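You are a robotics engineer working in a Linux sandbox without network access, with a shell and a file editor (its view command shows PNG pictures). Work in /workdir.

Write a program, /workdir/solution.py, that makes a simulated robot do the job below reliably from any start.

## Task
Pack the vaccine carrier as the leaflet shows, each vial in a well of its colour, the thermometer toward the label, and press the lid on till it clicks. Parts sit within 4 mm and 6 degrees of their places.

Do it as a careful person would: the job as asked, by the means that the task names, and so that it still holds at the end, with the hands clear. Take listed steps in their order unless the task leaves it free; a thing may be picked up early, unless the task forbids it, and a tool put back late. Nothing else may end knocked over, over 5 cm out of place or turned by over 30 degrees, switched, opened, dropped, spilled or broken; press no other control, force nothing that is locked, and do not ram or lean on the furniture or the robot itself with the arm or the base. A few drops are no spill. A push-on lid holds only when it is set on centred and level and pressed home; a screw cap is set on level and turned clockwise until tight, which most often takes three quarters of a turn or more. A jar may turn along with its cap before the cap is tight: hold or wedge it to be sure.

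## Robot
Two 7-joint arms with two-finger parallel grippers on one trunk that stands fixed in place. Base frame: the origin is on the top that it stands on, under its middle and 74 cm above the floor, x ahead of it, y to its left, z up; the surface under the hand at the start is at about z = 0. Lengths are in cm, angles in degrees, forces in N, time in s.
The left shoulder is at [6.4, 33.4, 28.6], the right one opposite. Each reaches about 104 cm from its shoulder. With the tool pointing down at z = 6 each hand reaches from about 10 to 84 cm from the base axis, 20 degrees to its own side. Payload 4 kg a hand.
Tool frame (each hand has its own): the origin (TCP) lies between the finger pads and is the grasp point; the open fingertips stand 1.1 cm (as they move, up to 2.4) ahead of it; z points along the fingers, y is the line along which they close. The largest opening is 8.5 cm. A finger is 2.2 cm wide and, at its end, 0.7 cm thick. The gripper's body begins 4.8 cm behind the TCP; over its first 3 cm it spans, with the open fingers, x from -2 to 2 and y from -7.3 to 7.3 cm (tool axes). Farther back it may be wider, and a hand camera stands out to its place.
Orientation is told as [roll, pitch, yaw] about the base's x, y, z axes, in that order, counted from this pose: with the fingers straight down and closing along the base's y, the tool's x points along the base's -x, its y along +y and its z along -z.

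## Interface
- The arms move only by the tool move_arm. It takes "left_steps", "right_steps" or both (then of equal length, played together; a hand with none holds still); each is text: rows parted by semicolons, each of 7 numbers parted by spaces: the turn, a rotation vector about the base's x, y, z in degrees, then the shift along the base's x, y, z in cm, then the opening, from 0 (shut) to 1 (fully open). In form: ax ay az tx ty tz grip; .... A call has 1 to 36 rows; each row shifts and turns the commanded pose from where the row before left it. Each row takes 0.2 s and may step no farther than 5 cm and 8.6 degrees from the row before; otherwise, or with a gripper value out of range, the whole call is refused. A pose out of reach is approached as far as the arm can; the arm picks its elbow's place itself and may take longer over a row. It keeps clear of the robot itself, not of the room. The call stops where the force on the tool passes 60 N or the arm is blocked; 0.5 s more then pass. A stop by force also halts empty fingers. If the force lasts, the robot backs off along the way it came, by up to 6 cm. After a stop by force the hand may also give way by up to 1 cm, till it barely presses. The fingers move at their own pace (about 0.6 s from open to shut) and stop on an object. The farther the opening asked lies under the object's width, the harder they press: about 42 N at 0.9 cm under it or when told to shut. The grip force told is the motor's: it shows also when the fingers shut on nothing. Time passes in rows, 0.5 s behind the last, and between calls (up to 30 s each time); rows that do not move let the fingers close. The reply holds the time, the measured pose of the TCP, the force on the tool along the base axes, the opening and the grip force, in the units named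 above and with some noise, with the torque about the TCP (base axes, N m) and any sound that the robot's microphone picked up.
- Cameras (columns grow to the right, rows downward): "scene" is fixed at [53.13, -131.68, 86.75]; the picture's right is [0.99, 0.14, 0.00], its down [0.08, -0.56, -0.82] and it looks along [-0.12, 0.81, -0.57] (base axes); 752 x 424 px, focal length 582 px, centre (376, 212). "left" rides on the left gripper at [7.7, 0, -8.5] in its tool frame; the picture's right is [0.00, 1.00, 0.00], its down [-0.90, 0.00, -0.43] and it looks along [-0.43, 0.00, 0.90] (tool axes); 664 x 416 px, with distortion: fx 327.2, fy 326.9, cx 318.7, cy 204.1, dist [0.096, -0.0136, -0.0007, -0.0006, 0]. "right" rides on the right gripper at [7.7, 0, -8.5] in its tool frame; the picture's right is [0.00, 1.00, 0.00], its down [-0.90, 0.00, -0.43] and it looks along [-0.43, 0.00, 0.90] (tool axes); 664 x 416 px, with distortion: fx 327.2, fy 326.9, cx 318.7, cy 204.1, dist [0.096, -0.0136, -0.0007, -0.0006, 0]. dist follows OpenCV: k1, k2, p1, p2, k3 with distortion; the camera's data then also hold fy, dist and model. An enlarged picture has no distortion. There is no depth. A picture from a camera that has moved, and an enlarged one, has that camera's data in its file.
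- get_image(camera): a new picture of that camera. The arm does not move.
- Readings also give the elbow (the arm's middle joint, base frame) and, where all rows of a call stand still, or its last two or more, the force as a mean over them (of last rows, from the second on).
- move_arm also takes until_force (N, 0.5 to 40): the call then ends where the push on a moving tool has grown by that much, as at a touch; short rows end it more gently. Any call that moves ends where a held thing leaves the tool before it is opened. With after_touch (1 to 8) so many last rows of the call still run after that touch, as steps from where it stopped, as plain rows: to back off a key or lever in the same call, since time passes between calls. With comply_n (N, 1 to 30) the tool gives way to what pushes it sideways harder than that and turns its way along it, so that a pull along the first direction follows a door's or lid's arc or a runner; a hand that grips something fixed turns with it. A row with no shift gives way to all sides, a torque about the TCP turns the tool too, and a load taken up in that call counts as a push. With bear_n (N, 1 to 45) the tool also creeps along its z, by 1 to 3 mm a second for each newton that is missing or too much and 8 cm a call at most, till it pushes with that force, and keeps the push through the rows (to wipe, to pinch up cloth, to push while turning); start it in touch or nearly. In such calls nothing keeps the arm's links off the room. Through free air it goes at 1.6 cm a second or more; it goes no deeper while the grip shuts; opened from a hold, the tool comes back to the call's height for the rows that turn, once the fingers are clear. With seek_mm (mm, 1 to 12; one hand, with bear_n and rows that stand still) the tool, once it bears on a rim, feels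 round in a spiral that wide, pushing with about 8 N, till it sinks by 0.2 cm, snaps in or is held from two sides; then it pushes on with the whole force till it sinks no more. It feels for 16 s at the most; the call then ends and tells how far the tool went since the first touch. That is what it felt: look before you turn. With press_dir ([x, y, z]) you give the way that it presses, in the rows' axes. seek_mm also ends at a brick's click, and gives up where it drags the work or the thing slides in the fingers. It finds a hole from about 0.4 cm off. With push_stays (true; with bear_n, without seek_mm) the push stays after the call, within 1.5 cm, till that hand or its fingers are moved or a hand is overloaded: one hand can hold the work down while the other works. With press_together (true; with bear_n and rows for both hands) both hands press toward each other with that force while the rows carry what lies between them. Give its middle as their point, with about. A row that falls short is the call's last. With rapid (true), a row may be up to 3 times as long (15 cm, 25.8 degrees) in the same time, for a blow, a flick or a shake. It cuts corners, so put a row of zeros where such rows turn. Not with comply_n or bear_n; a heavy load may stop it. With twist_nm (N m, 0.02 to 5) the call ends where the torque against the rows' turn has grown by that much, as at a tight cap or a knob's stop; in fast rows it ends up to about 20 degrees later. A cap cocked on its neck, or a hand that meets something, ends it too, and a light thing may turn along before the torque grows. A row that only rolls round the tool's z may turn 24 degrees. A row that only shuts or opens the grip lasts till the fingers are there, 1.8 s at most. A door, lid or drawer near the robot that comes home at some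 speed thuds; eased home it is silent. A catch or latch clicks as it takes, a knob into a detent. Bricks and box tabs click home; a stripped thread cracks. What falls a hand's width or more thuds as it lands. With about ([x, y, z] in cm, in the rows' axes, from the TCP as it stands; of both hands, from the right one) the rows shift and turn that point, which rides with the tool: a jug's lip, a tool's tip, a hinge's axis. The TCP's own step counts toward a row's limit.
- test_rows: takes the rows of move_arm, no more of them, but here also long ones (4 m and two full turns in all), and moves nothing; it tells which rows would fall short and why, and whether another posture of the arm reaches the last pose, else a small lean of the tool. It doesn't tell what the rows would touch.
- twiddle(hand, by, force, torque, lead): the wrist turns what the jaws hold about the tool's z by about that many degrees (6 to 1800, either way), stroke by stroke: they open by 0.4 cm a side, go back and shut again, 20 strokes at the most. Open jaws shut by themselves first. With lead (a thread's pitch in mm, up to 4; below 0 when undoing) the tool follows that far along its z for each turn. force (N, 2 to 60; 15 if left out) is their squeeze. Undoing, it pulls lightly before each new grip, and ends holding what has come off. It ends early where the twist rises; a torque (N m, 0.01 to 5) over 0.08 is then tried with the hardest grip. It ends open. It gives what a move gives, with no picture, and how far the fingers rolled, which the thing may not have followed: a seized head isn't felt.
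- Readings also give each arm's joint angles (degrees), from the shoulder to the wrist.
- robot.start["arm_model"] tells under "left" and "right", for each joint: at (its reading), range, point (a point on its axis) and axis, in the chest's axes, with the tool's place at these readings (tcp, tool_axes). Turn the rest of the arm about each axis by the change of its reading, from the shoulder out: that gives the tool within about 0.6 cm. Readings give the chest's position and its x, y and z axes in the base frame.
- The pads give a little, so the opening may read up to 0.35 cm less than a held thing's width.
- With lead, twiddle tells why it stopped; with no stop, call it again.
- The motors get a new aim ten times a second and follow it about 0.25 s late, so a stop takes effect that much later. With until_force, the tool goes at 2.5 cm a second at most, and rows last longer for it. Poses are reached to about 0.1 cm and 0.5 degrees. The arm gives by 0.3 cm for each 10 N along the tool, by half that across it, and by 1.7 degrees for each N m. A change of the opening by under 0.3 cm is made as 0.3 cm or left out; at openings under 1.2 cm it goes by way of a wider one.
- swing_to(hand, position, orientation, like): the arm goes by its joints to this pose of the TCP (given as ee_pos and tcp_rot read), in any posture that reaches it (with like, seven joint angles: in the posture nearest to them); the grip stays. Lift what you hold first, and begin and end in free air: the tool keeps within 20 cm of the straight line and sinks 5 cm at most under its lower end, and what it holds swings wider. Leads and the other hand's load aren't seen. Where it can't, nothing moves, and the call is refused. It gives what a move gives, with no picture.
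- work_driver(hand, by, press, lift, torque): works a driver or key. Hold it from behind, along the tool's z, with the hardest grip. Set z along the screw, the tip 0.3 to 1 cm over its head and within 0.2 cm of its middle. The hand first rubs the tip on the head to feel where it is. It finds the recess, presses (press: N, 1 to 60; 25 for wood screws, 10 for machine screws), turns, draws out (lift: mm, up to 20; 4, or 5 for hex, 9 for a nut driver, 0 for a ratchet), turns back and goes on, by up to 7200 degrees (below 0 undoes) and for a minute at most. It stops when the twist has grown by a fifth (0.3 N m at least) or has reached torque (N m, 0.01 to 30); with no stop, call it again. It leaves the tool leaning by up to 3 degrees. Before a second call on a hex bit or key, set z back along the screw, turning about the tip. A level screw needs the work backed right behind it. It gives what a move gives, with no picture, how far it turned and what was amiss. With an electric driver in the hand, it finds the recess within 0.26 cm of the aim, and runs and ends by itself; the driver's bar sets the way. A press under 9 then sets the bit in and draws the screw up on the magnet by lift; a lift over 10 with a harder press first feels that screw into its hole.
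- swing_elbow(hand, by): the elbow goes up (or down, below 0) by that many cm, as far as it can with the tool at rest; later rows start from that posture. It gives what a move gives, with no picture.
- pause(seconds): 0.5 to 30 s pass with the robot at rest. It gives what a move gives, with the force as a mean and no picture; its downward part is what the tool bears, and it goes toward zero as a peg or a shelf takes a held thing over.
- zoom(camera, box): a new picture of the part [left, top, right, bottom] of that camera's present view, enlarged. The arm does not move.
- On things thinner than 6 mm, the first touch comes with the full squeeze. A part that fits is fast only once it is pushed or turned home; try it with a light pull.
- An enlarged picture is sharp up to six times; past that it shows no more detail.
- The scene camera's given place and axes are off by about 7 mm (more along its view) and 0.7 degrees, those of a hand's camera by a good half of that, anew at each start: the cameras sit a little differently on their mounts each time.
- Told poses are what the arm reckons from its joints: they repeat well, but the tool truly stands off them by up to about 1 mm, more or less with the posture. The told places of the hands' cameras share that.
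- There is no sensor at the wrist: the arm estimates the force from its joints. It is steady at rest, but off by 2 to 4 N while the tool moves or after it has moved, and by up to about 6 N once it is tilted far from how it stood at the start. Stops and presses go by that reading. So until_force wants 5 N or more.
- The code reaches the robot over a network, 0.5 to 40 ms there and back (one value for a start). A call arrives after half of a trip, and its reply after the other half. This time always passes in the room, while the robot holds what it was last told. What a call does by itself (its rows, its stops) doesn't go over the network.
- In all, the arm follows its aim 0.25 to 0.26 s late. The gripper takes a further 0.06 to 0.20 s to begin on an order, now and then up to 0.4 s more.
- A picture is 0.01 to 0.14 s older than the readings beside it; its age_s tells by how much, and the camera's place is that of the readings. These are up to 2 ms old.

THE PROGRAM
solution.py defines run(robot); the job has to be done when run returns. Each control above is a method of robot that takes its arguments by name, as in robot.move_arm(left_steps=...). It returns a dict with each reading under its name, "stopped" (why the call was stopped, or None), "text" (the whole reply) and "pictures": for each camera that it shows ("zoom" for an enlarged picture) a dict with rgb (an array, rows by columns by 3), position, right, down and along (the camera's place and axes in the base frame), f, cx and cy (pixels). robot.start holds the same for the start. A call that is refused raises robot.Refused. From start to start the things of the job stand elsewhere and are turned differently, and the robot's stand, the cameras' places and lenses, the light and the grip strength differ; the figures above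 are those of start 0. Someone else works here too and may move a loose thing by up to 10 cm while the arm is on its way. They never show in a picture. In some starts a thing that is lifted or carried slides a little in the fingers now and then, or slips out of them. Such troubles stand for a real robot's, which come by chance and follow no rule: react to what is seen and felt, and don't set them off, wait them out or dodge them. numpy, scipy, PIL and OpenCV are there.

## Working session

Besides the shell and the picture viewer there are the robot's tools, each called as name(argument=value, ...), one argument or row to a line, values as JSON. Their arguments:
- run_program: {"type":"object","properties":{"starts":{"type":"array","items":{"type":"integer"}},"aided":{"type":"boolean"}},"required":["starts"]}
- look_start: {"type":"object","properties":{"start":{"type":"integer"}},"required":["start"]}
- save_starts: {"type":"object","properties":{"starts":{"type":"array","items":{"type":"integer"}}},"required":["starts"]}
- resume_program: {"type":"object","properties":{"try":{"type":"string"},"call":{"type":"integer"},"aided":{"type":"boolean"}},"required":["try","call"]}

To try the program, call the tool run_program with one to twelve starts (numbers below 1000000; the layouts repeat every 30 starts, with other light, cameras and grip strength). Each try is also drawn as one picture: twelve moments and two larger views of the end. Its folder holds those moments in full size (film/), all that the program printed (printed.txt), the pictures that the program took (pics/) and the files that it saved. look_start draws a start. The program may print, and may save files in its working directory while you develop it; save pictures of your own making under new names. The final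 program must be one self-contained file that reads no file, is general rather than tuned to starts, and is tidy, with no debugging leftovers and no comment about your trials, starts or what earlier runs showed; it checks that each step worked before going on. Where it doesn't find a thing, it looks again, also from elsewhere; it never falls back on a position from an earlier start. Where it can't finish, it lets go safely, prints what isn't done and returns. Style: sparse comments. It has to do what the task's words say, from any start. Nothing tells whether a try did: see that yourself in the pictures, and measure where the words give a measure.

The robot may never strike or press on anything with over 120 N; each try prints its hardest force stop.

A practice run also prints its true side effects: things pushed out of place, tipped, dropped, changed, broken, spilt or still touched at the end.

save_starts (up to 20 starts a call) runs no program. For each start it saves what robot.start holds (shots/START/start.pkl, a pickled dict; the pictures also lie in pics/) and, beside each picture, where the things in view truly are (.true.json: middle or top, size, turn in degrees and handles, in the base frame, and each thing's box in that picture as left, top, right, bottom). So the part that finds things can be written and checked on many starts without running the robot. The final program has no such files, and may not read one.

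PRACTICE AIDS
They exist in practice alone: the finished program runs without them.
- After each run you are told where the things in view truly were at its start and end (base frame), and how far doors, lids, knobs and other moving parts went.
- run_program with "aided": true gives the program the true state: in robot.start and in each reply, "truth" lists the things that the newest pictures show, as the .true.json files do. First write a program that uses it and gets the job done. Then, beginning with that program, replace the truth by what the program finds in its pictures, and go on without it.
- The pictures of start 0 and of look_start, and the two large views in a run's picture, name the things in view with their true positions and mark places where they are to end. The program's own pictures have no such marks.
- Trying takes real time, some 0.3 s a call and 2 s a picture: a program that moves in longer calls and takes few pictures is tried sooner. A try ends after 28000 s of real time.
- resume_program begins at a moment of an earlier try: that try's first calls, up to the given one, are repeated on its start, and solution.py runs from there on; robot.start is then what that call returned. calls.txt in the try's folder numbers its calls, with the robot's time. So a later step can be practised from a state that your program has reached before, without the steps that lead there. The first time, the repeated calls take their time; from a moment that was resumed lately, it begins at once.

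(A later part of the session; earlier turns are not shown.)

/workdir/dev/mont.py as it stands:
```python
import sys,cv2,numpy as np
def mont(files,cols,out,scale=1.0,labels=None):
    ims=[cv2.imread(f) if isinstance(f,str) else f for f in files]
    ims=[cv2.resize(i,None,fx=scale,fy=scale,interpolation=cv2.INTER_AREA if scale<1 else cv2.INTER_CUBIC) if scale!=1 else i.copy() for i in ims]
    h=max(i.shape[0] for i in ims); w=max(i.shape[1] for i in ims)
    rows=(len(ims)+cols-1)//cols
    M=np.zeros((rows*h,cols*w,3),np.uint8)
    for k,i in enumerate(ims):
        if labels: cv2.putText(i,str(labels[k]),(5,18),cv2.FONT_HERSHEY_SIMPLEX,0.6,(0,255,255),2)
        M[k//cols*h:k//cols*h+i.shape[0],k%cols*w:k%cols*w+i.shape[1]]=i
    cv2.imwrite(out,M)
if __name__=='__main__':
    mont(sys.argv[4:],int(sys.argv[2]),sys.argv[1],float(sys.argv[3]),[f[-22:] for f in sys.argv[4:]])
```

View /workdir/dev/m1.png

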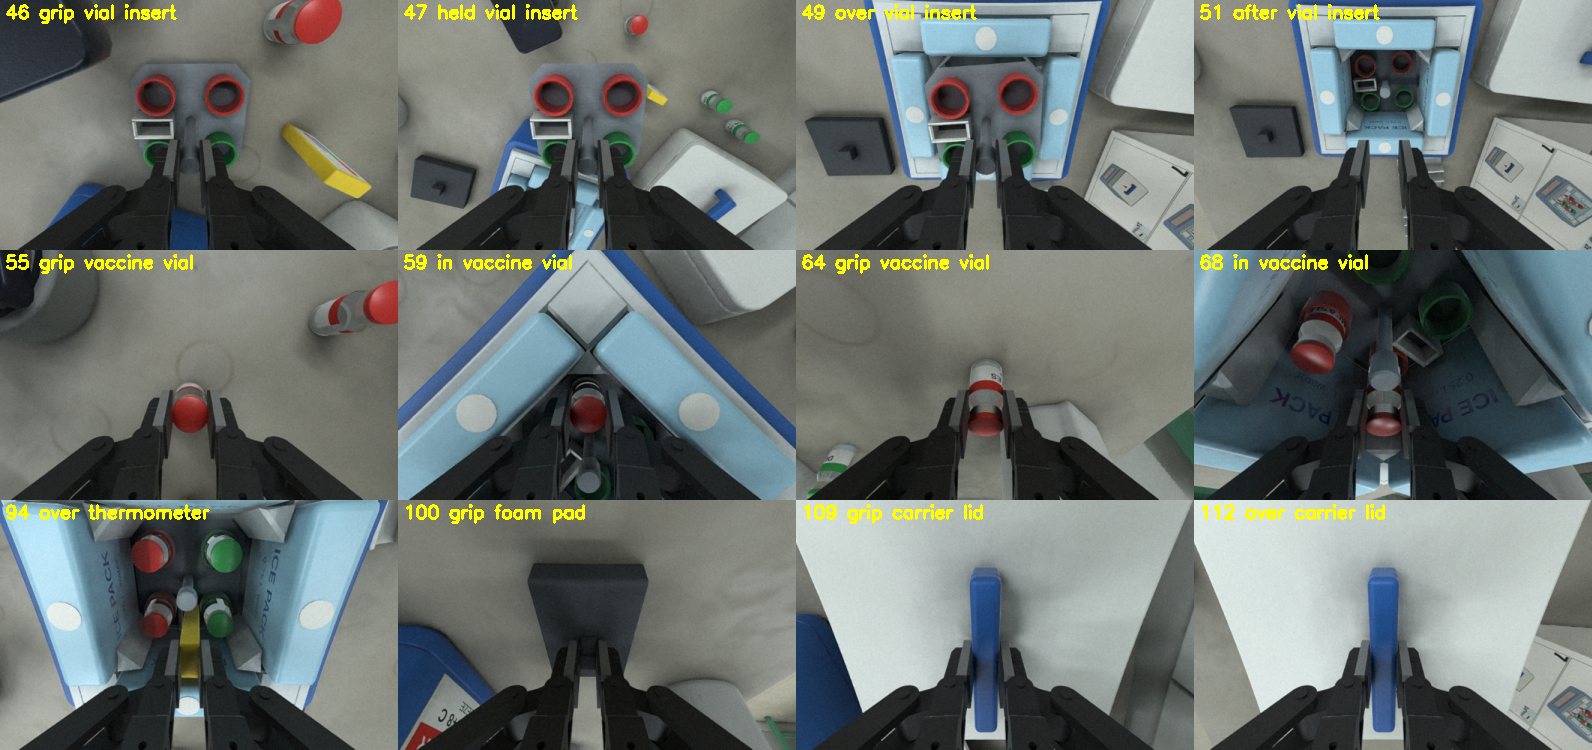

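```bash
cd /workdir/dev; ls -la; cat a_core.py
```

```text
total 6976
drwxr-xr-x 2 agent agent    4096 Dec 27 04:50 .
drwxr-xr-x 7 agent agent    4096 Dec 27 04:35 ..
-rw-r--r-- 1 agent agent   11505 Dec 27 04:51 a_core.py
-rw-r--r-- 1 agent agent     176 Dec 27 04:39 cal3.npy
-rw-r--r-- 1 agent agent    1433 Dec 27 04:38 ex1.py
-rw-r--r-- 1 agent agent    3070 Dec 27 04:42 ex2.py
-rw-r--r-- 1 agent agent    3414 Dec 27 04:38 ex_base.py
-rw-r--r-- 1 agent agent    1093 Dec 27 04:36 grid.py
-rw-r--r-- 1 agent agent     635 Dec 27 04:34 lay.py
-rw-r--r-- 1 agent agent     389 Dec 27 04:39 lg.py
-rw-r--r-- 1 agent agent 1802491 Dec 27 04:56 m1.png
-rw-r--r-- 1 agent agent 3150124 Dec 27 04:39 m2.png
-rw-r--r-- 1 agent agent 2094413 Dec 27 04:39 m3.png
-rw-r--r-- 1 agent agent    1216 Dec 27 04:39 m_car.py
-rw-r--r-- 1 agent agent    1106 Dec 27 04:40 m_ins.py
-rw-r--r-- 1 agent agent    1783 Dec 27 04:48 m_room.py
-rw-r--r-- 1 agent agent     877 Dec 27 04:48 m_room2.py
-rw-r--r-- 1 agent agent    3189 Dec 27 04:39 meas.py
-rw-r--r-- 1 agent agent     786 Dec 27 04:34 mont.py
-rw-r--r-- 1 agent agent    7928 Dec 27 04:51 t_aided.py
"""Packs the vaccine carrier as its leaflet shows: four ice packs, the insert, four vials, the
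thermometer, the foam pad and the lid. Lengths are in cm, angles in degrees, poses 4x4 matrices."""
import itertools
import re
from dataclasses import dataclass, field

import cv2
import numpy as np
from scipy.ndimage import gaussian_filter1d, map_coordinates
from scipy.optimize import least_squares
from scipy.spatial.transform import Rotation


class Trouble(Exception):
    """A step went wrong in a way that the step itself cannot mend."""


# ---------------------------------------------------------------- poses

def shift(x=0.0, y=0.0, z=0.0):
    T = np.eye(4)
    T[:3, 3] = x, y, z
    return T


def turn(x=0.0, y=0.0, z=0.0):
    T = np.eye(4)
    T[:3, :3] = cv2.Rodrigues(np.radians([x, y, z]).astype(float))[0]
    return T


def inv(T):
    return np.linalg.inv(T)


def carry(T, points):
    return np.asarray(points, float) @ T[:3, :3].T + T[:3, 3]


def unit(v):
    return v / np.maximum(np.linalg.norm(v, axis=-1, keepdims=True), 1e-9)


def wrap(angle, period=360.0):
    return (angle + period / 2) % period - period / 2


def heading(v):
    return np.degrees(np.arctan2(v[1], v[0]))


def rotvec(T):
    return Rotation.from_matrix(T[:3, :3]).as_rotvec(degrees=True)


def tilt_of(T):
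    return np.degrees(np.arccos(np.clip(T[2, 2], -1, 1)))


def apart(A, B):
    return np.linalg.norm(A[:3, 3] - B[:3, 3]), np.linalg.norm(rotvec(A @ inv(B)))


def spread(A, B):
    return np.linalg.norm(A[:2, 3] - B[:2, 3])


def at_height(T, z):
    return shift(z=z - T[2, 3]) @ T


DOWN = np.diag([-1.0, 1.0, -1.0, 1.0])


def tool(yaw, lean=0.0):
    """Fingers down; a positive lean tips the wrist away from the camera's side."""
    return turn(z=yaw) @ turn(y=lean) @ DOWN


def yaw_of(T):
    return heading(T[:3, 1]) - 90


# ---------------------------------------------------------------- solids

@dataclass
class Block:
    """A box whose upright edges are rounded; a cylinder if they are rounded all the way."""
    pose: np.ndarray
    half: tuple
    corner: float = 0.0

    def moved(self, T):
        return Block(T @ self.pose, self.half, self.corner)

    def distance(self, points):
        q = np.abs((points - self.pose[:3, 3]) @ self.pose[:3, :3]) - self.half
        flat = q[..., :2] + self.corner
        side = np.linalg.norm(np.maximum(flat, 0), axis=-1) + np.minimum(flat.max(-1), 0) - self.corner
        return np.hypot(np.maximum(side, 0), np.maximum(q[..., 2], 0)) + np.minimum(np.maximum(side, q[..., 2]), 0)

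    def skin(self, gap=1.5):
        axes = [np.linspace(-h, h, int(2 * h / gap) + 2) for h in self.half]
        points = np.array(list(itertools.product(*axes)))
        points = points[(np.abs(points) >= np.array(self.half) - 1e-6).any(1)]
        core = np.array(self.half[:2]) - self.corner
        inner = np.clip(points[:, :2], -core, core)
        out = points[:, :2] - inner
        points[:, :2] = inner + unit(out) * np.minimum(np.linalg.norm(out, axis=1), self.corner)[:, None]
        return carry(self.pose, points)


def block(length, width, low, high, x=0.0, y=0.0, corner=0.0):
    return Block(shift(x, y, (low + high) / 2), (length / 2, width / 2, (high - low) / 2), corner)


def cylinder(radius, low, high, x=0.0, y=0.0):
    return block(2 * radius, 2 * radius, low, high, x, y, radius)


def clearance(points, blocks):
    return min((b.distance(points).min() for b in blocks), default=np.inf)


# ---------------------------------------------------------------- the robot

FULL_OPENING = 8.5
UPPER_ARM, FOREARM, WRIST = 42.08, 31.43, 30.95
MAST = [cylinder(5.0, 0, 7.5), block(19, 5.4, 7.5, 11, x=-2.7),
        cylinder(2.4, 0, 66).moved(shift(z=10) @ turn(y=-15)), block(14, 16, 76, 94, x=-13)]
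HAND_BODY = np.vstack([b.skin(2.0) for b in (
    cylinder(3.8, -14, -6.5), cylinder(4.8, -36, -14), block(4, 3.6, -11.5, -7.2, x=8.4),
    block(5, 9, -19, -15, x=6.5), block(3, 4, -14, -8, x=-4.6))])


def tip_depth(opening):
    """How far the fingertips stand ahead of the TCP."""
    return 1.1 + np.sqrt(5.75 ** 2 - (opening / 2 - 0.565) ** 2) - 4.4


def finger_outline(opening):
    """Rows of half width, distance from the middle and depth along the back of a finger."""
    tip, pad = tip_depth(opening), opening / 2
    return np.array([[1.1, pad, tip], [1.1, pad + 0.7, tip], [1.1, pad + 0.75, tip - 1.8],
                     [0.75, pad + 2.9, tip - 4.8], [0.9, 6.1 + 0.14 * opening, -6.5], [0.9, 6.1 + 0.14 * opening, -8.5]])


def hand_points(opening):
    outline = finger_outline(opening)
    t = np.linspace(0, len(outline) - 1, 4 * len(outline) - 3)
    back = np.column_stack([np.interp(t, np.arange(len(outline)), c) for c in outline.T])
    link = np.linspace([1.95, opening / 2 + 1.2, tip_depth(opening) - 4.0], [1.95, 2.0, -7.7], 4)
    quarter = np.vstack([back, link, back * [0, 1, 1]])
    return np.vstack([quarter * [sx, sy, 1] for sx in (1, -1) for sy in (1, -1)] + [HAND_BODY])


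def straight(A, B, step=4.5, twist=8.0):
    gap, angle = apart(A, B)
    count = max(1, int(np.ceil(max(gap / step, angle / twist))))
    w, path = rotvec(B @ inv(A)), []
    for t in np.linspace(0, 1, count + 1)[1:]:
        T = turn(*(w * t)) @ A
        T[:3, 3] = A[:3, 3] + t * (B[:3, 3] - A[:3, 3])
        path.append(T)
    return path


class Arm:
    def __init__(self, robot, side):
        self.robot, self.side = robot, side
        self.sign = 1 if side == 'right' else -1
        self.shoulder = np.add(robot.start['chest position'], robot.start['arm_model'][side]['point'][1])
        x, y, z = self.shoulder
        self.base = [cylinder(5.2, 0, z - 8, x, y), cylinder(7.0, z - 8, z + 42, x, y)]
        self.opening = FULL_OPENING
        self.mount = np.eye(4)
        self.heard = ''
        self.note(robot.start)

    def note(self, reply):
        key = self.side + '_'
        self.pose = shift(*reply[key + 'ee_pos']) @ DOWN
        self.pose[:3, :3] = Rotation.from_euler('xyz', reply[key + 'tcp_rot'], degrees=True).as_matrix() @ DOWN[:3, :3]
        self.joints = np.array(reply[key + 'joint angles'])
        self.force = np.array(reply[key + 'contact_force'])
        self.width, self.squeeze = reply[key + 'grip_width'], reply[key + 'grasp_force']
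        self.heard += reply['text']
        return reply['stopped']

    def posture(self, T):
        """Bearing of the wrist, shoulder, elbow and wrist bend and wrist roll with the elbow up; None beyond reach."""
        d = T[:3, 3] - WRIST * T[:3, 2] - self.shoulder
        span = np.linalg.norm(d)
        if not UPPER_ARM - FOREARM + 1 < span < UPPER_ARM + FOREARM:
            return None
        elbow = np.degrees(np.arccos((span ** 2 - UPPER_ARM ** 2 - FOREARM ** 2) / (2 * UPPER_ARM * FOREARM)))
        lift = np.degrees(np.arccos(d[2] / span) - np.arccos((span ** 2 + UPPER_ARM ** 2 - FOREARM ** 2) / (2 * UPPER_ARM * span)))
        M = inv(turn(z=heading(d)) @ turn(y=lift + elbow)) @ T
        return heading(d), lift, elbow, tilt_of(M), -heading([-M[2, 0], M[2, 1]]) % 360

    def slack(self, T):
        """Degrees by which the tightest joint stays clear of its stop."""
        posture = self.posture(T)
        if posture is None:
            return -90.0
        _, _, elbow, bend, roll = posture
        return min(145 - elbow, elbow - 12, 117 - bend, bend - 10, 162 - abs(roll - 180))

    def route(self, A, B, late_turn=False):
        """Poses from A to B that keep the wrist within its range and away from the shoulder."""
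        ends = []
        for T in (A, B):
            d = T[:3, 3] - WRIST * T[:3, 2] - self.shoulder
            bearing, posture = heading(d), self.posture(T)
            roll = posture[4] if posture else (yaw_of(T) - bearing) % 360
            if T is self.pose:
                roll += 360 * round((180 + self.sign * self.joints[6] - roll) / 360)
            yaw = bearing + roll + wrap(yaw_of(T) - bearing - roll)
            ends.append((d, bearing, yaw, rotvec(turn(z=-yaw) @ T @ DOWN)))
        (d0, a0, yaw0, w0), (d1, a1, yaw1, w1) = ends
        r0, r1 = np.hypot(*d0[:2]), np.hypot(*d1[:2])

        def along(t):
            if abs(a1 - a0) > 80:
                bearing, radius = a0 + t * (a1 - a0), r0 + t * (r1 - r0)
            else:
                d = d0 + t * (d1 - d0)
                bearing, radius = heading(d), max(np.hypot(*d[:2]), min(r0, r1))
            s = max(0.0, 2 * t - 1) if late_turn else t
            yaw = yaw0 + s * (yaw1 - yaw0) if late_turn else bearing + (yaw0 - a0) * (1 - s) + (yaw1 - a1) * s
            T = turn(z=yaw) @ turn(*(w0 + s * (w1 - w0))) @ DOWN
            T[:3, 3] = self.shoulder + radius * turn(z=bearing)[:3, 0] + WRIST * T[:3, 2]
            T[2, 3] = A[2, 3] + t * (B[2, 3] - A[2, 3])
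            return T

        t = np.linspace(0, 1, 25)
        coarse = [along(x) for x in t]
        cost = np.cumsum([0] + [max(*np.divide(apart(P, Q), (4.0, 7.5)), 1e-6) for P, Q in zip(coarse, coarse[1:])])
        return [along(x) for x in np.interp(np.linspace(0, cost[-1], int(cost[-1]) + 2)[1:], cost, t)]

    def rows(self, path, start):
        steps = ([*rotvec(B @ inv(A)), *(B[:3, 3] - A[:3, 3]), self.opening / FULL_OPENING]
                 for A, B in zip([start] + path, path))
        return {self.side + '_steps': '; '.join(' '.join(f'{x:.4f}' for x in row) for row in steps)}

    def follow(self, path, **guards):
        """Plays the poses and returns why the arm was stopped, if it was."""
        for first in range(0, len(path), 30):
            part = path[first:first + 30]
            part = straight(self.pose, part[0], 4.8, 8.4) + part[1:]
            stopped = self.note(self.robot.move_arm(**self.rows(part[:36], self.pose), **guards))
            if stopped:
                return stopped
            gap, angle = apart(self.pose, part[-1])
            if gap > 1.5 or angle > 5:
                return 'fell short'
        return None

    def line(self, T, step=4.0, **guards):
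        return self.follow(straight(self.pose, T, step), **guards)

    def settle(self, T, gap=0.04, angle=0.3):
        for _ in range(3):
            off = apart(self.pose, T)
            if off[0] < gap and off[1] < angle:
                break
            stopped = self.line(T)
            if stopped:
                return stopped
        return None

    def set_fingers(self, opening):
        self.opening = float(np.clip(opening, 0, FULL_OPENING))
        return self.follow([self.pose] * 2)

    def swing(self, T):
        """Goes by the joints to a pose whose tool lies in the arm's plane, and ends with the elbow up."""
        bearing, lift, elbow, bend, roll = self.posture(T)
        like = np.array([self.sign * bearing, lift, 0, elbow, 0, bend, self.sign * (roll - 180)])
        angles = Rotation.from_matrix((T @ DOWN)[:3, :3]).as_euler('xyz', degrees=True)
        return self.note(self.robot.swing_to(hand=self.side, position=T[:3, 3].tolist(),
                                             orientation=angles.tolist(), like=like.tolist()))

    def polar(self, bearing, radius, height, roll=180.0, outward=0.0):
        """The pose with the wrist at this bearing and radius and the fingers tipped outward."""
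        T = turn(z=bearing) @ turn(y=-outward) @ tool(roll)
        return shift(*(self.shoulder * [1, 1, 0] + radius * turn(z=bearing)[:3, 0] + [0, 0, height + WRIST] + WRIST * T[:3, 2])) @ T

    def test(self, path):
        return self.robot.test_rows(**self.rows(path, self.pose))
```

```bash
cd /workdir/dev; cat t_aided.py; cat meas.py; cat lg.py
```

```text
import pickle
LOG=[]
def snap(arm,tag,zoom=None):
    r=arm.robot.get_image(camera=arm.side)
    LOG.append(dict(tag=tag,cam=arm.side,pic=r['pictures'][arm.side],truth=r.get('truth'),pose=arm.pose.copy(),width=arm.width,opening=arm.opening))
    for t in r['truth']: remember(t)
    return r['truth']
KNOWN=[]
def remember(t):
    same=[k for k in KNOWN if k['name']==t['name']]
    n={'ice pack':4,'vaccine vial':2,'diluent vial':2}.get(t['name'],1)
    d=lambda k:np.linalg.norm(np.subtract(k['centre'],t['centre']))
    if same and (len(same)>=n or min(map(d,same))<1): 
        k=min(same,key=d)
        if d(k)<1 or n==1: k.update(t)
    else: KNOWN.append(dict(t))
def tpose(t): return shift(*t['centre'][:2],t['foot_top_z'][0])@turn(z=t['yaw'])
SPEC={'ice pack':(9.5,2.8,1.5,180,(0,12,-12,22,-22)),'vial insert':(7.2,1.4,1.6,30,(0,15,-15)),'vaccine vial':(5,2.4,2.1,15,(20,-20,30,-30)),'diluent vial':(5,2.4,2.1,15,(20,-20,30,-30)),
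 'thermometer':(6.8,1.2,1.5,180,(0,15,-15)),'foam pad':(3.4,1.8,1.4,90,(0,12,-12,22,-22)),'carrier lid':(9.2,1.4,2.0,180,(0,))}
def run(robot):
    try: main(robot)
    finally: pickle.dump(LOG,open('log.pkl','wb'))
def main(robot):
    L,R=Arm(robot,'left'),Arm(robot,'right')
    for t in robot.start['truth']: remember(t)
    def polar(a,b,r,z,roll): return shift(*(a.shoulder[:2]+r*turn(z=b)[:2,0]),z)@tool(b+roll)
    def say(a,tag,st): print('  ',tag,a.side[0],a.pose[:3,3].round(2),'F',a.force,'w',a.width,a.squeeze,(st or '')[:110] if not st or 'changed by' not in st else 'touch')
    def go(a,T,**k):
        st=a.follow(a.route(a.pose,T,**k))
        if st: say(a,'GO',st);print(a.joints,T[:3,3]); raise Trouble(st)
    def park(a):
        a.line(at_height(a.pose,max(30,a.pose[2,3])))
        b=-55 if a is L else -10
        go(a,a.polar(b,36,36));say(a,'parked',a.swing(a.polar(b,18,63,180,80)));print(a.joints)
    def unpark(a):
        say(a,'unparked',a.swing(a.polar(-55 if a is L else -10,36,36)));print(a.joints)
    OFF=shift()
    for a in(L,R):
        b=heading(a.pose[:3,3]-a.shoulder)
        st=a.swing(polar(a,b,34,42,100 if a.sign*a.joints[6]<0 else 260));say(a,'home',st);print(a.joints)
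    def look(a,x,y,z,roll):
        b=heading(np.array([x,y,0])-a.shoulder)
        go(a,shift(x,y,z)@tool(b+roll,20));snap(a,'survey')
    park(R)
    look(L,32,5,38,90);look(L,22,-5,38,180);park(L);unpark(R)
    for x,y,roll in[(42,-50,180),(55,-40,180),(45,-20,90),(35,0,180),(22,-8,180)]: look(R,x,y,38,roll)
    car=[k for k in KNOWN if k['name']=='vaccine carrier'][0];C=tpose(car)
    active=R;placed=[]
    def obstacles(but):
        o=MAST+L.base+R.base+[block(200,10,0,100,y=49).moved(C)]
        for k in KNOWN:
            if k is but or k.get('done'): continue
            if k['name']=='leaflet': o.append(block(42,1,0,30).moved(tpose(k)@shift(y=-9.6)@turn(x=-28)))
            else: o.append(block(*k['size'][:2],0,k['size'][2],corner=1.2*('vial' in k['name'] and 'insert' not in k['name'])).moved(tpose(k)))
        return o
    inside=[block(21,1.1+1,0,9.7,y=9.45).moved(C@turn(z=90*k)) for k in range(4)]
    packs=[block(10.5,2.8,2,11.5,y=6.87).moved(C@turn(z=90*k)) for k in range(4)]
    def do(name,goal,sym,entry):
        nonlocal active
        for attempt in range(3):
            c=[k for k in KNOWN if k['name']==name and not k.get('done')]
            if not c: print('MISSING',name);return
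            k=c[0];top,w,depth,step,leans=SPEC[name];P=tpose(k)
            if k['tilt']>20: print('FALLEN',k);k['done']=1;return
            pick=hand_points(w+1.6);put=hand_points(w+.6);obs=obstacles(k);best=[]
            for a in(R,L):
              for tz in range(0,360,step):
                for lean in leans:
                    G=shift(z=top-depth+.8)@tool(tz,lean)@shift(z=.8-tip_depth(w));T=P@G
                    s=min(a.slack(T),a.slack(at_height(T,25)))
                    if s<3: continue
                    c1=clearance(carry(T,pick),obs)
                    for sz in range(0,360,sym):
                        Q=goal@turn(z=sz)@G
                        s2=min(a.slack(Q),a.slack(at_height(Q,25)))
                        if s2<3: continue
                        c2=clearance(carry(Q,put),packs) if name not in('ice pack','carrier lid','foam pad') else 1
                        best.append((min(c1,3)+3*min(c2,.6)+.05*min(s,s2,20)-.03*abs(lean)+.01*lean+(a is R)*1.5,a,G,T,Q,round(c1,1),round(c2,2),round(s),round(s2),lean))
            best.sort(key=lambda x:-x[0]);_,a,G,T,Q,*info=best[0];print('==',name,k['centre'],a.side,info)
            if a is not active: park(active);unpark(a);active=a
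            a.opening=w+1.6
            a.line(at_height(a.pose,max(25,a.pose[2,3])));go(a,at_height(T,25))
            if not LOG[-1].get('tested'):
                r=a.test([T,at_height(T,25)]);print('   test',r['text'][:300],[x for x in r if x not in('text','pictures')][:6] if name=='vial insert' else '')
            def near(tr): 
                c=[t for t in tr if t['name']==name]
                return min(c,key=lambda t:np.linalg.norm(np.subtract(t['centre'],k['centre']))) if c else None
            def moved(tag):
                t=near(snap(a,tag+' '+name))
                if t is None or spread(tpose(t),P)>.3: print('   MOVED at',tag,t and (t['centre'],t['yaw']),'from',P[:3,3],heading(P[:3,0]).round());k.update(t or {});return True
            if moved('high'): continue
            st=a.line(shift(z=5)@T) or a.settle(shift(z=5)@T)
            if st: say(a,'PRE',st);a.line(at_height(a.pose,25));k['done']=1;return
            if moved('pre'): continue
            st=a.line(T,until_force=8)
            if st: say(a,'DOWN',st)
            if moved('down'): a.line(at_height(a.pose,25));continue
            a.set_fingers(0);say(a,'grip',None);snap(a,'grip '+name)
            def inhand(tag):
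                tr=snap(a,tag+' '+name);exp=carry(a.pose@inv(G),[0,0,top/2])
                c=[t for t in tr if t['name']==name]
                if c:
                    t=min(c,key=lambda t:np.linalg.norm(t['centre']-exp));d=(t['centre']-exp)@turn(z=yaw_of(a.pose)+180)[:3,:3]
                    if np.abs(d).max()>.3 or t['tilt']>2: print('   SLID',tag,d.round(1),'tilt',t['tilt'],'dyaw',round(wrap(t['yaw']-heading((a.pose@inv(G))[:3,0]))),'w',a.width,t['centre'],t['foot_top_z'])
                    return t
                print('   LOST',tag)
            st=a.line(at_height(T,25),step=3);t=inhand('held')
            if not st: st=a.follow(a.route(a.pose,at_height(Q,25),late_turn=name=='carrier lid'));t=inhand('moved')
            if not st: st=a.line(shift(z=entry)@Q,step=3) or a.settle(shift(z=entry)@Q);t=inhand('over')
            if st:
                say(a,'CARRY',st);print(a.heard[-300:]);a.line(at_height(a.pose,30));snap(a,'lost')
                if t: k.update(t)
                continue
            st=a.line(shift(z=-.4)@Q,step=.4,until_force=6);say(a,'in %.2f'%(a.pose[2,3]-Q[2,3]),st);t=inhand('in')
            if name=='carrier lid':
                a.heard='';st=a.line(shift(z=-1.5)@a.pose,step=.1,until_force=38);say(a,'press %.2f'%(a.pose[2,3]-Q[2,3]),st);print([l for l in a.heard.split('\n') if not l.startswith(('left','right','chest','clock'))]);inhand('pressed')
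            a.set_fingers(w+.6);a.line(at_height(a.pose,25));tr=snap(a,'after '+name)
            t=min([t for t in tr if t['name']==name],key=lambda t:spread(tpose(t),goal))
            print('   end',(inv(C)@tpose(t))[:3,3].round(2),round(wrap(t['yaw']-car['yaw'])),t['tilt']);k.update(t);k['done']=1
            return
    for j in range(4): do('ice pack',C@turn(z=90*j)@shift(0,6.87,2),180,8.2)
    do('vial insert',C@shift(z=2),360,10)
    for n,x in(('vaccine vial',-2.7),('diluent vial',2.7)):
        for y in(2.7,-2.7): do(n,C@shift(x,y,2.4),15,2.3)
    do('thermometer',C@shift(0,-3.1,2.4)@turn(z=90),180,2.6)
    do('foam pad',C@shift(z=9.3),90,2.8)
    do('carrier lid',C@shift(z=8.7),180,4.8)
import numpy as np, cv2
from scipy.spatial.transform import Rotation as Rot
from scipy.optimize import least_squares
from scipy.ndimage import map_coordinates, gaussian_filter1d
from lg import load
from mont import mont
def rz(a): return Rot.from_euler('z',a,degrees=True).as_matrix()
class V:
    def __init__(s,p):
        s.rgb=p['rgb'];s.R=np.array([p['right'],p['down'],p['along']]);s.R=Rot.from_matrix(s.R).as_matrix();s.c=np.array(p['position'])
        s.f=np.array([p['f'],p.get('fy',p['f'])]);s.o=np.array([p['cx'],p['cy']]);s.d=p.get('dist',np.zeros(5));s.off=-0.5
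        s.cal=np.zeros(6)
    def pose(s,cal=None):
        cal=s.cal if cal is None else cal
        return Rot.from_rotvec(cal[3:6],degrees=True).as_matrix()@s.R, s.c+cal[:3]@s.R
    def proj(s,P,cal=None):
        R,c=s.pose(cal);q=(np.atleast_2d(P)-c)@R.T;x=q[:,0]/q[:,2];y=q[:,1]/q[:,2];r=x*x+y*y;k1,k2,p1,p2,k3=s.d
        g=1+r*(k1+r*(k2+r*k3))
        return np.c_[x*g+2*p1*x*y+p2*(r+2*x*x),y*g+p1*(r+2*y*y)+2*p2*x*y]*s.f+s.o+s.off
    def ray(s,uv):
        K=np.array([[s.f[0],0,s.o[0]+s.off],[0,s.f[1],s.o[1]+s.off],[0,0,1]])
        n=cv2.undistortPoints(np.array(uv,float).reshape(-1,1,2),K,np.array(s.d,float)).reshape(-1,2)
        R,c=s.pose();return c,np.c_[n,np.ones(len(n))]@R
    def onz(s,uv,z):
        c,d=s.ray(uv);return c+d*((z-c[2])/d[:,2])[:,None]
    def ortho(s,c,yaw,z,half,ppc):
        n=int(2*half*ppc);g=(np.arange(n)+.5)/ppc-half
        X,Y=np.meshgrid(g,-g);P=np.c_[X.ravel(),Y.ravel(),0*X.ravel()]@rz(yaw).T+[c[0],c[1],z]
        uv=s.proj(P).reshape(n,n,2).astype(np.float32)
        im=cv2.remap(s.rgb[...,::-1],uv[...,0],uv[...,1],cv2.INTER_CUBIC)
        for k in range(-int(half),int(half)+1):
            x=int((k+half)*ppc)
            for j in range(-int(half),int(half)+1):
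                y=int((j+half)*ppc);cv2.drawMarker(im,(x,y),(0,255,255) if (k and j) else (255,0,255),cv2.MARKER_CROSS,4,1)
        return im
def tri(obs):
    A=np.zeros((3,3));b=np.zeros(3)
    for v,uv in obs:
        c,d=v.ray([uv]);d=d[0]/np.linalg.norm(d);M=np.eye(3)-np.outer(d,d);A+=M;b+=M@c
    return np.linalg.solve(A,b)
def edges(v,ch,P,T,N,reach,cal):
    u=v.proj(P,cal);t=v.proj(P+.05*T,cal)-u;t/=np.linalg.norm(t,axis=1)[:,None];n=np.c_[t[:,1],-t[:,0]]
    n*=np.sign(((v.proj(P+.05*N,cal)-u)*n).sum(1))[:,None]
    s=np.arange(-reach-2,reach+2.01,.5)
    pr=0
    for w in(-1,0,1):
        q=u[:,None]+s[None,:,None]*n[:,None]+w*t[:,None];pr=pr+map_coordinates(ch,[q[...,1],q[...,0]],order=1,mode='nearest')/3
    g=-gaussian_filter1d(pr,1.5,axis=1,order=1)[:,3:-3];s=s[3:-3]
    k=np.clip(g[:,1:-1].argmax(1)+1,1,len(s)-2);i=np.arange(len(k));a,b,c=g[i,k-1],g[i,k],g[i,k+1]
    d=s[k]+.5*np.clip(.5*(a-c)/np.minimum(a-2*b+c,-1e-6),-1,1)
    h,w=ch.shape
    ok=(b>1.0)&(u[:,0]>3)&(u[:,0]<w-4)&(u[:,1]>3)&(u[:,1]<h-4)
    return u+d[:,None]*n,n,ok
def sq(h,z,lo,hi,n,out=1):
    P=[];T=[];N=[]
    for k in range(4):
        R=rz(90*k);t=np.linspace(lo,hi,n)
        P.append(np.c_[t,0*t+h,0*t+z]@R.T);T.append(np.tile(R[:,0],(n,1)));N.append(np.tile(out*R[:,1],(n,1)))
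    return [np.concatenate(x) for x in(P,T,N)]
def cat(*a): return [np.concatenate(x) for x in zip(*a)]
import pickle,sys,cv2,numpy as np
from mont import mont
def load(run): return pickle.load(open(f'/workdir/runs/{run}/log.pkl','rb'))
def show(run,tags,cols,out,scale=1,idx=None):
    L=load(run)
    sel=[(i,e) for i,e in enumerate(L) if (e['tag'] in tags if idx is None else i in idx)]
    mont([e['pic']['rgb'][...,::-1] for i,e in sel],cols,out,scale,[f"{i} {e['tag']}" for i,e in sel])
```

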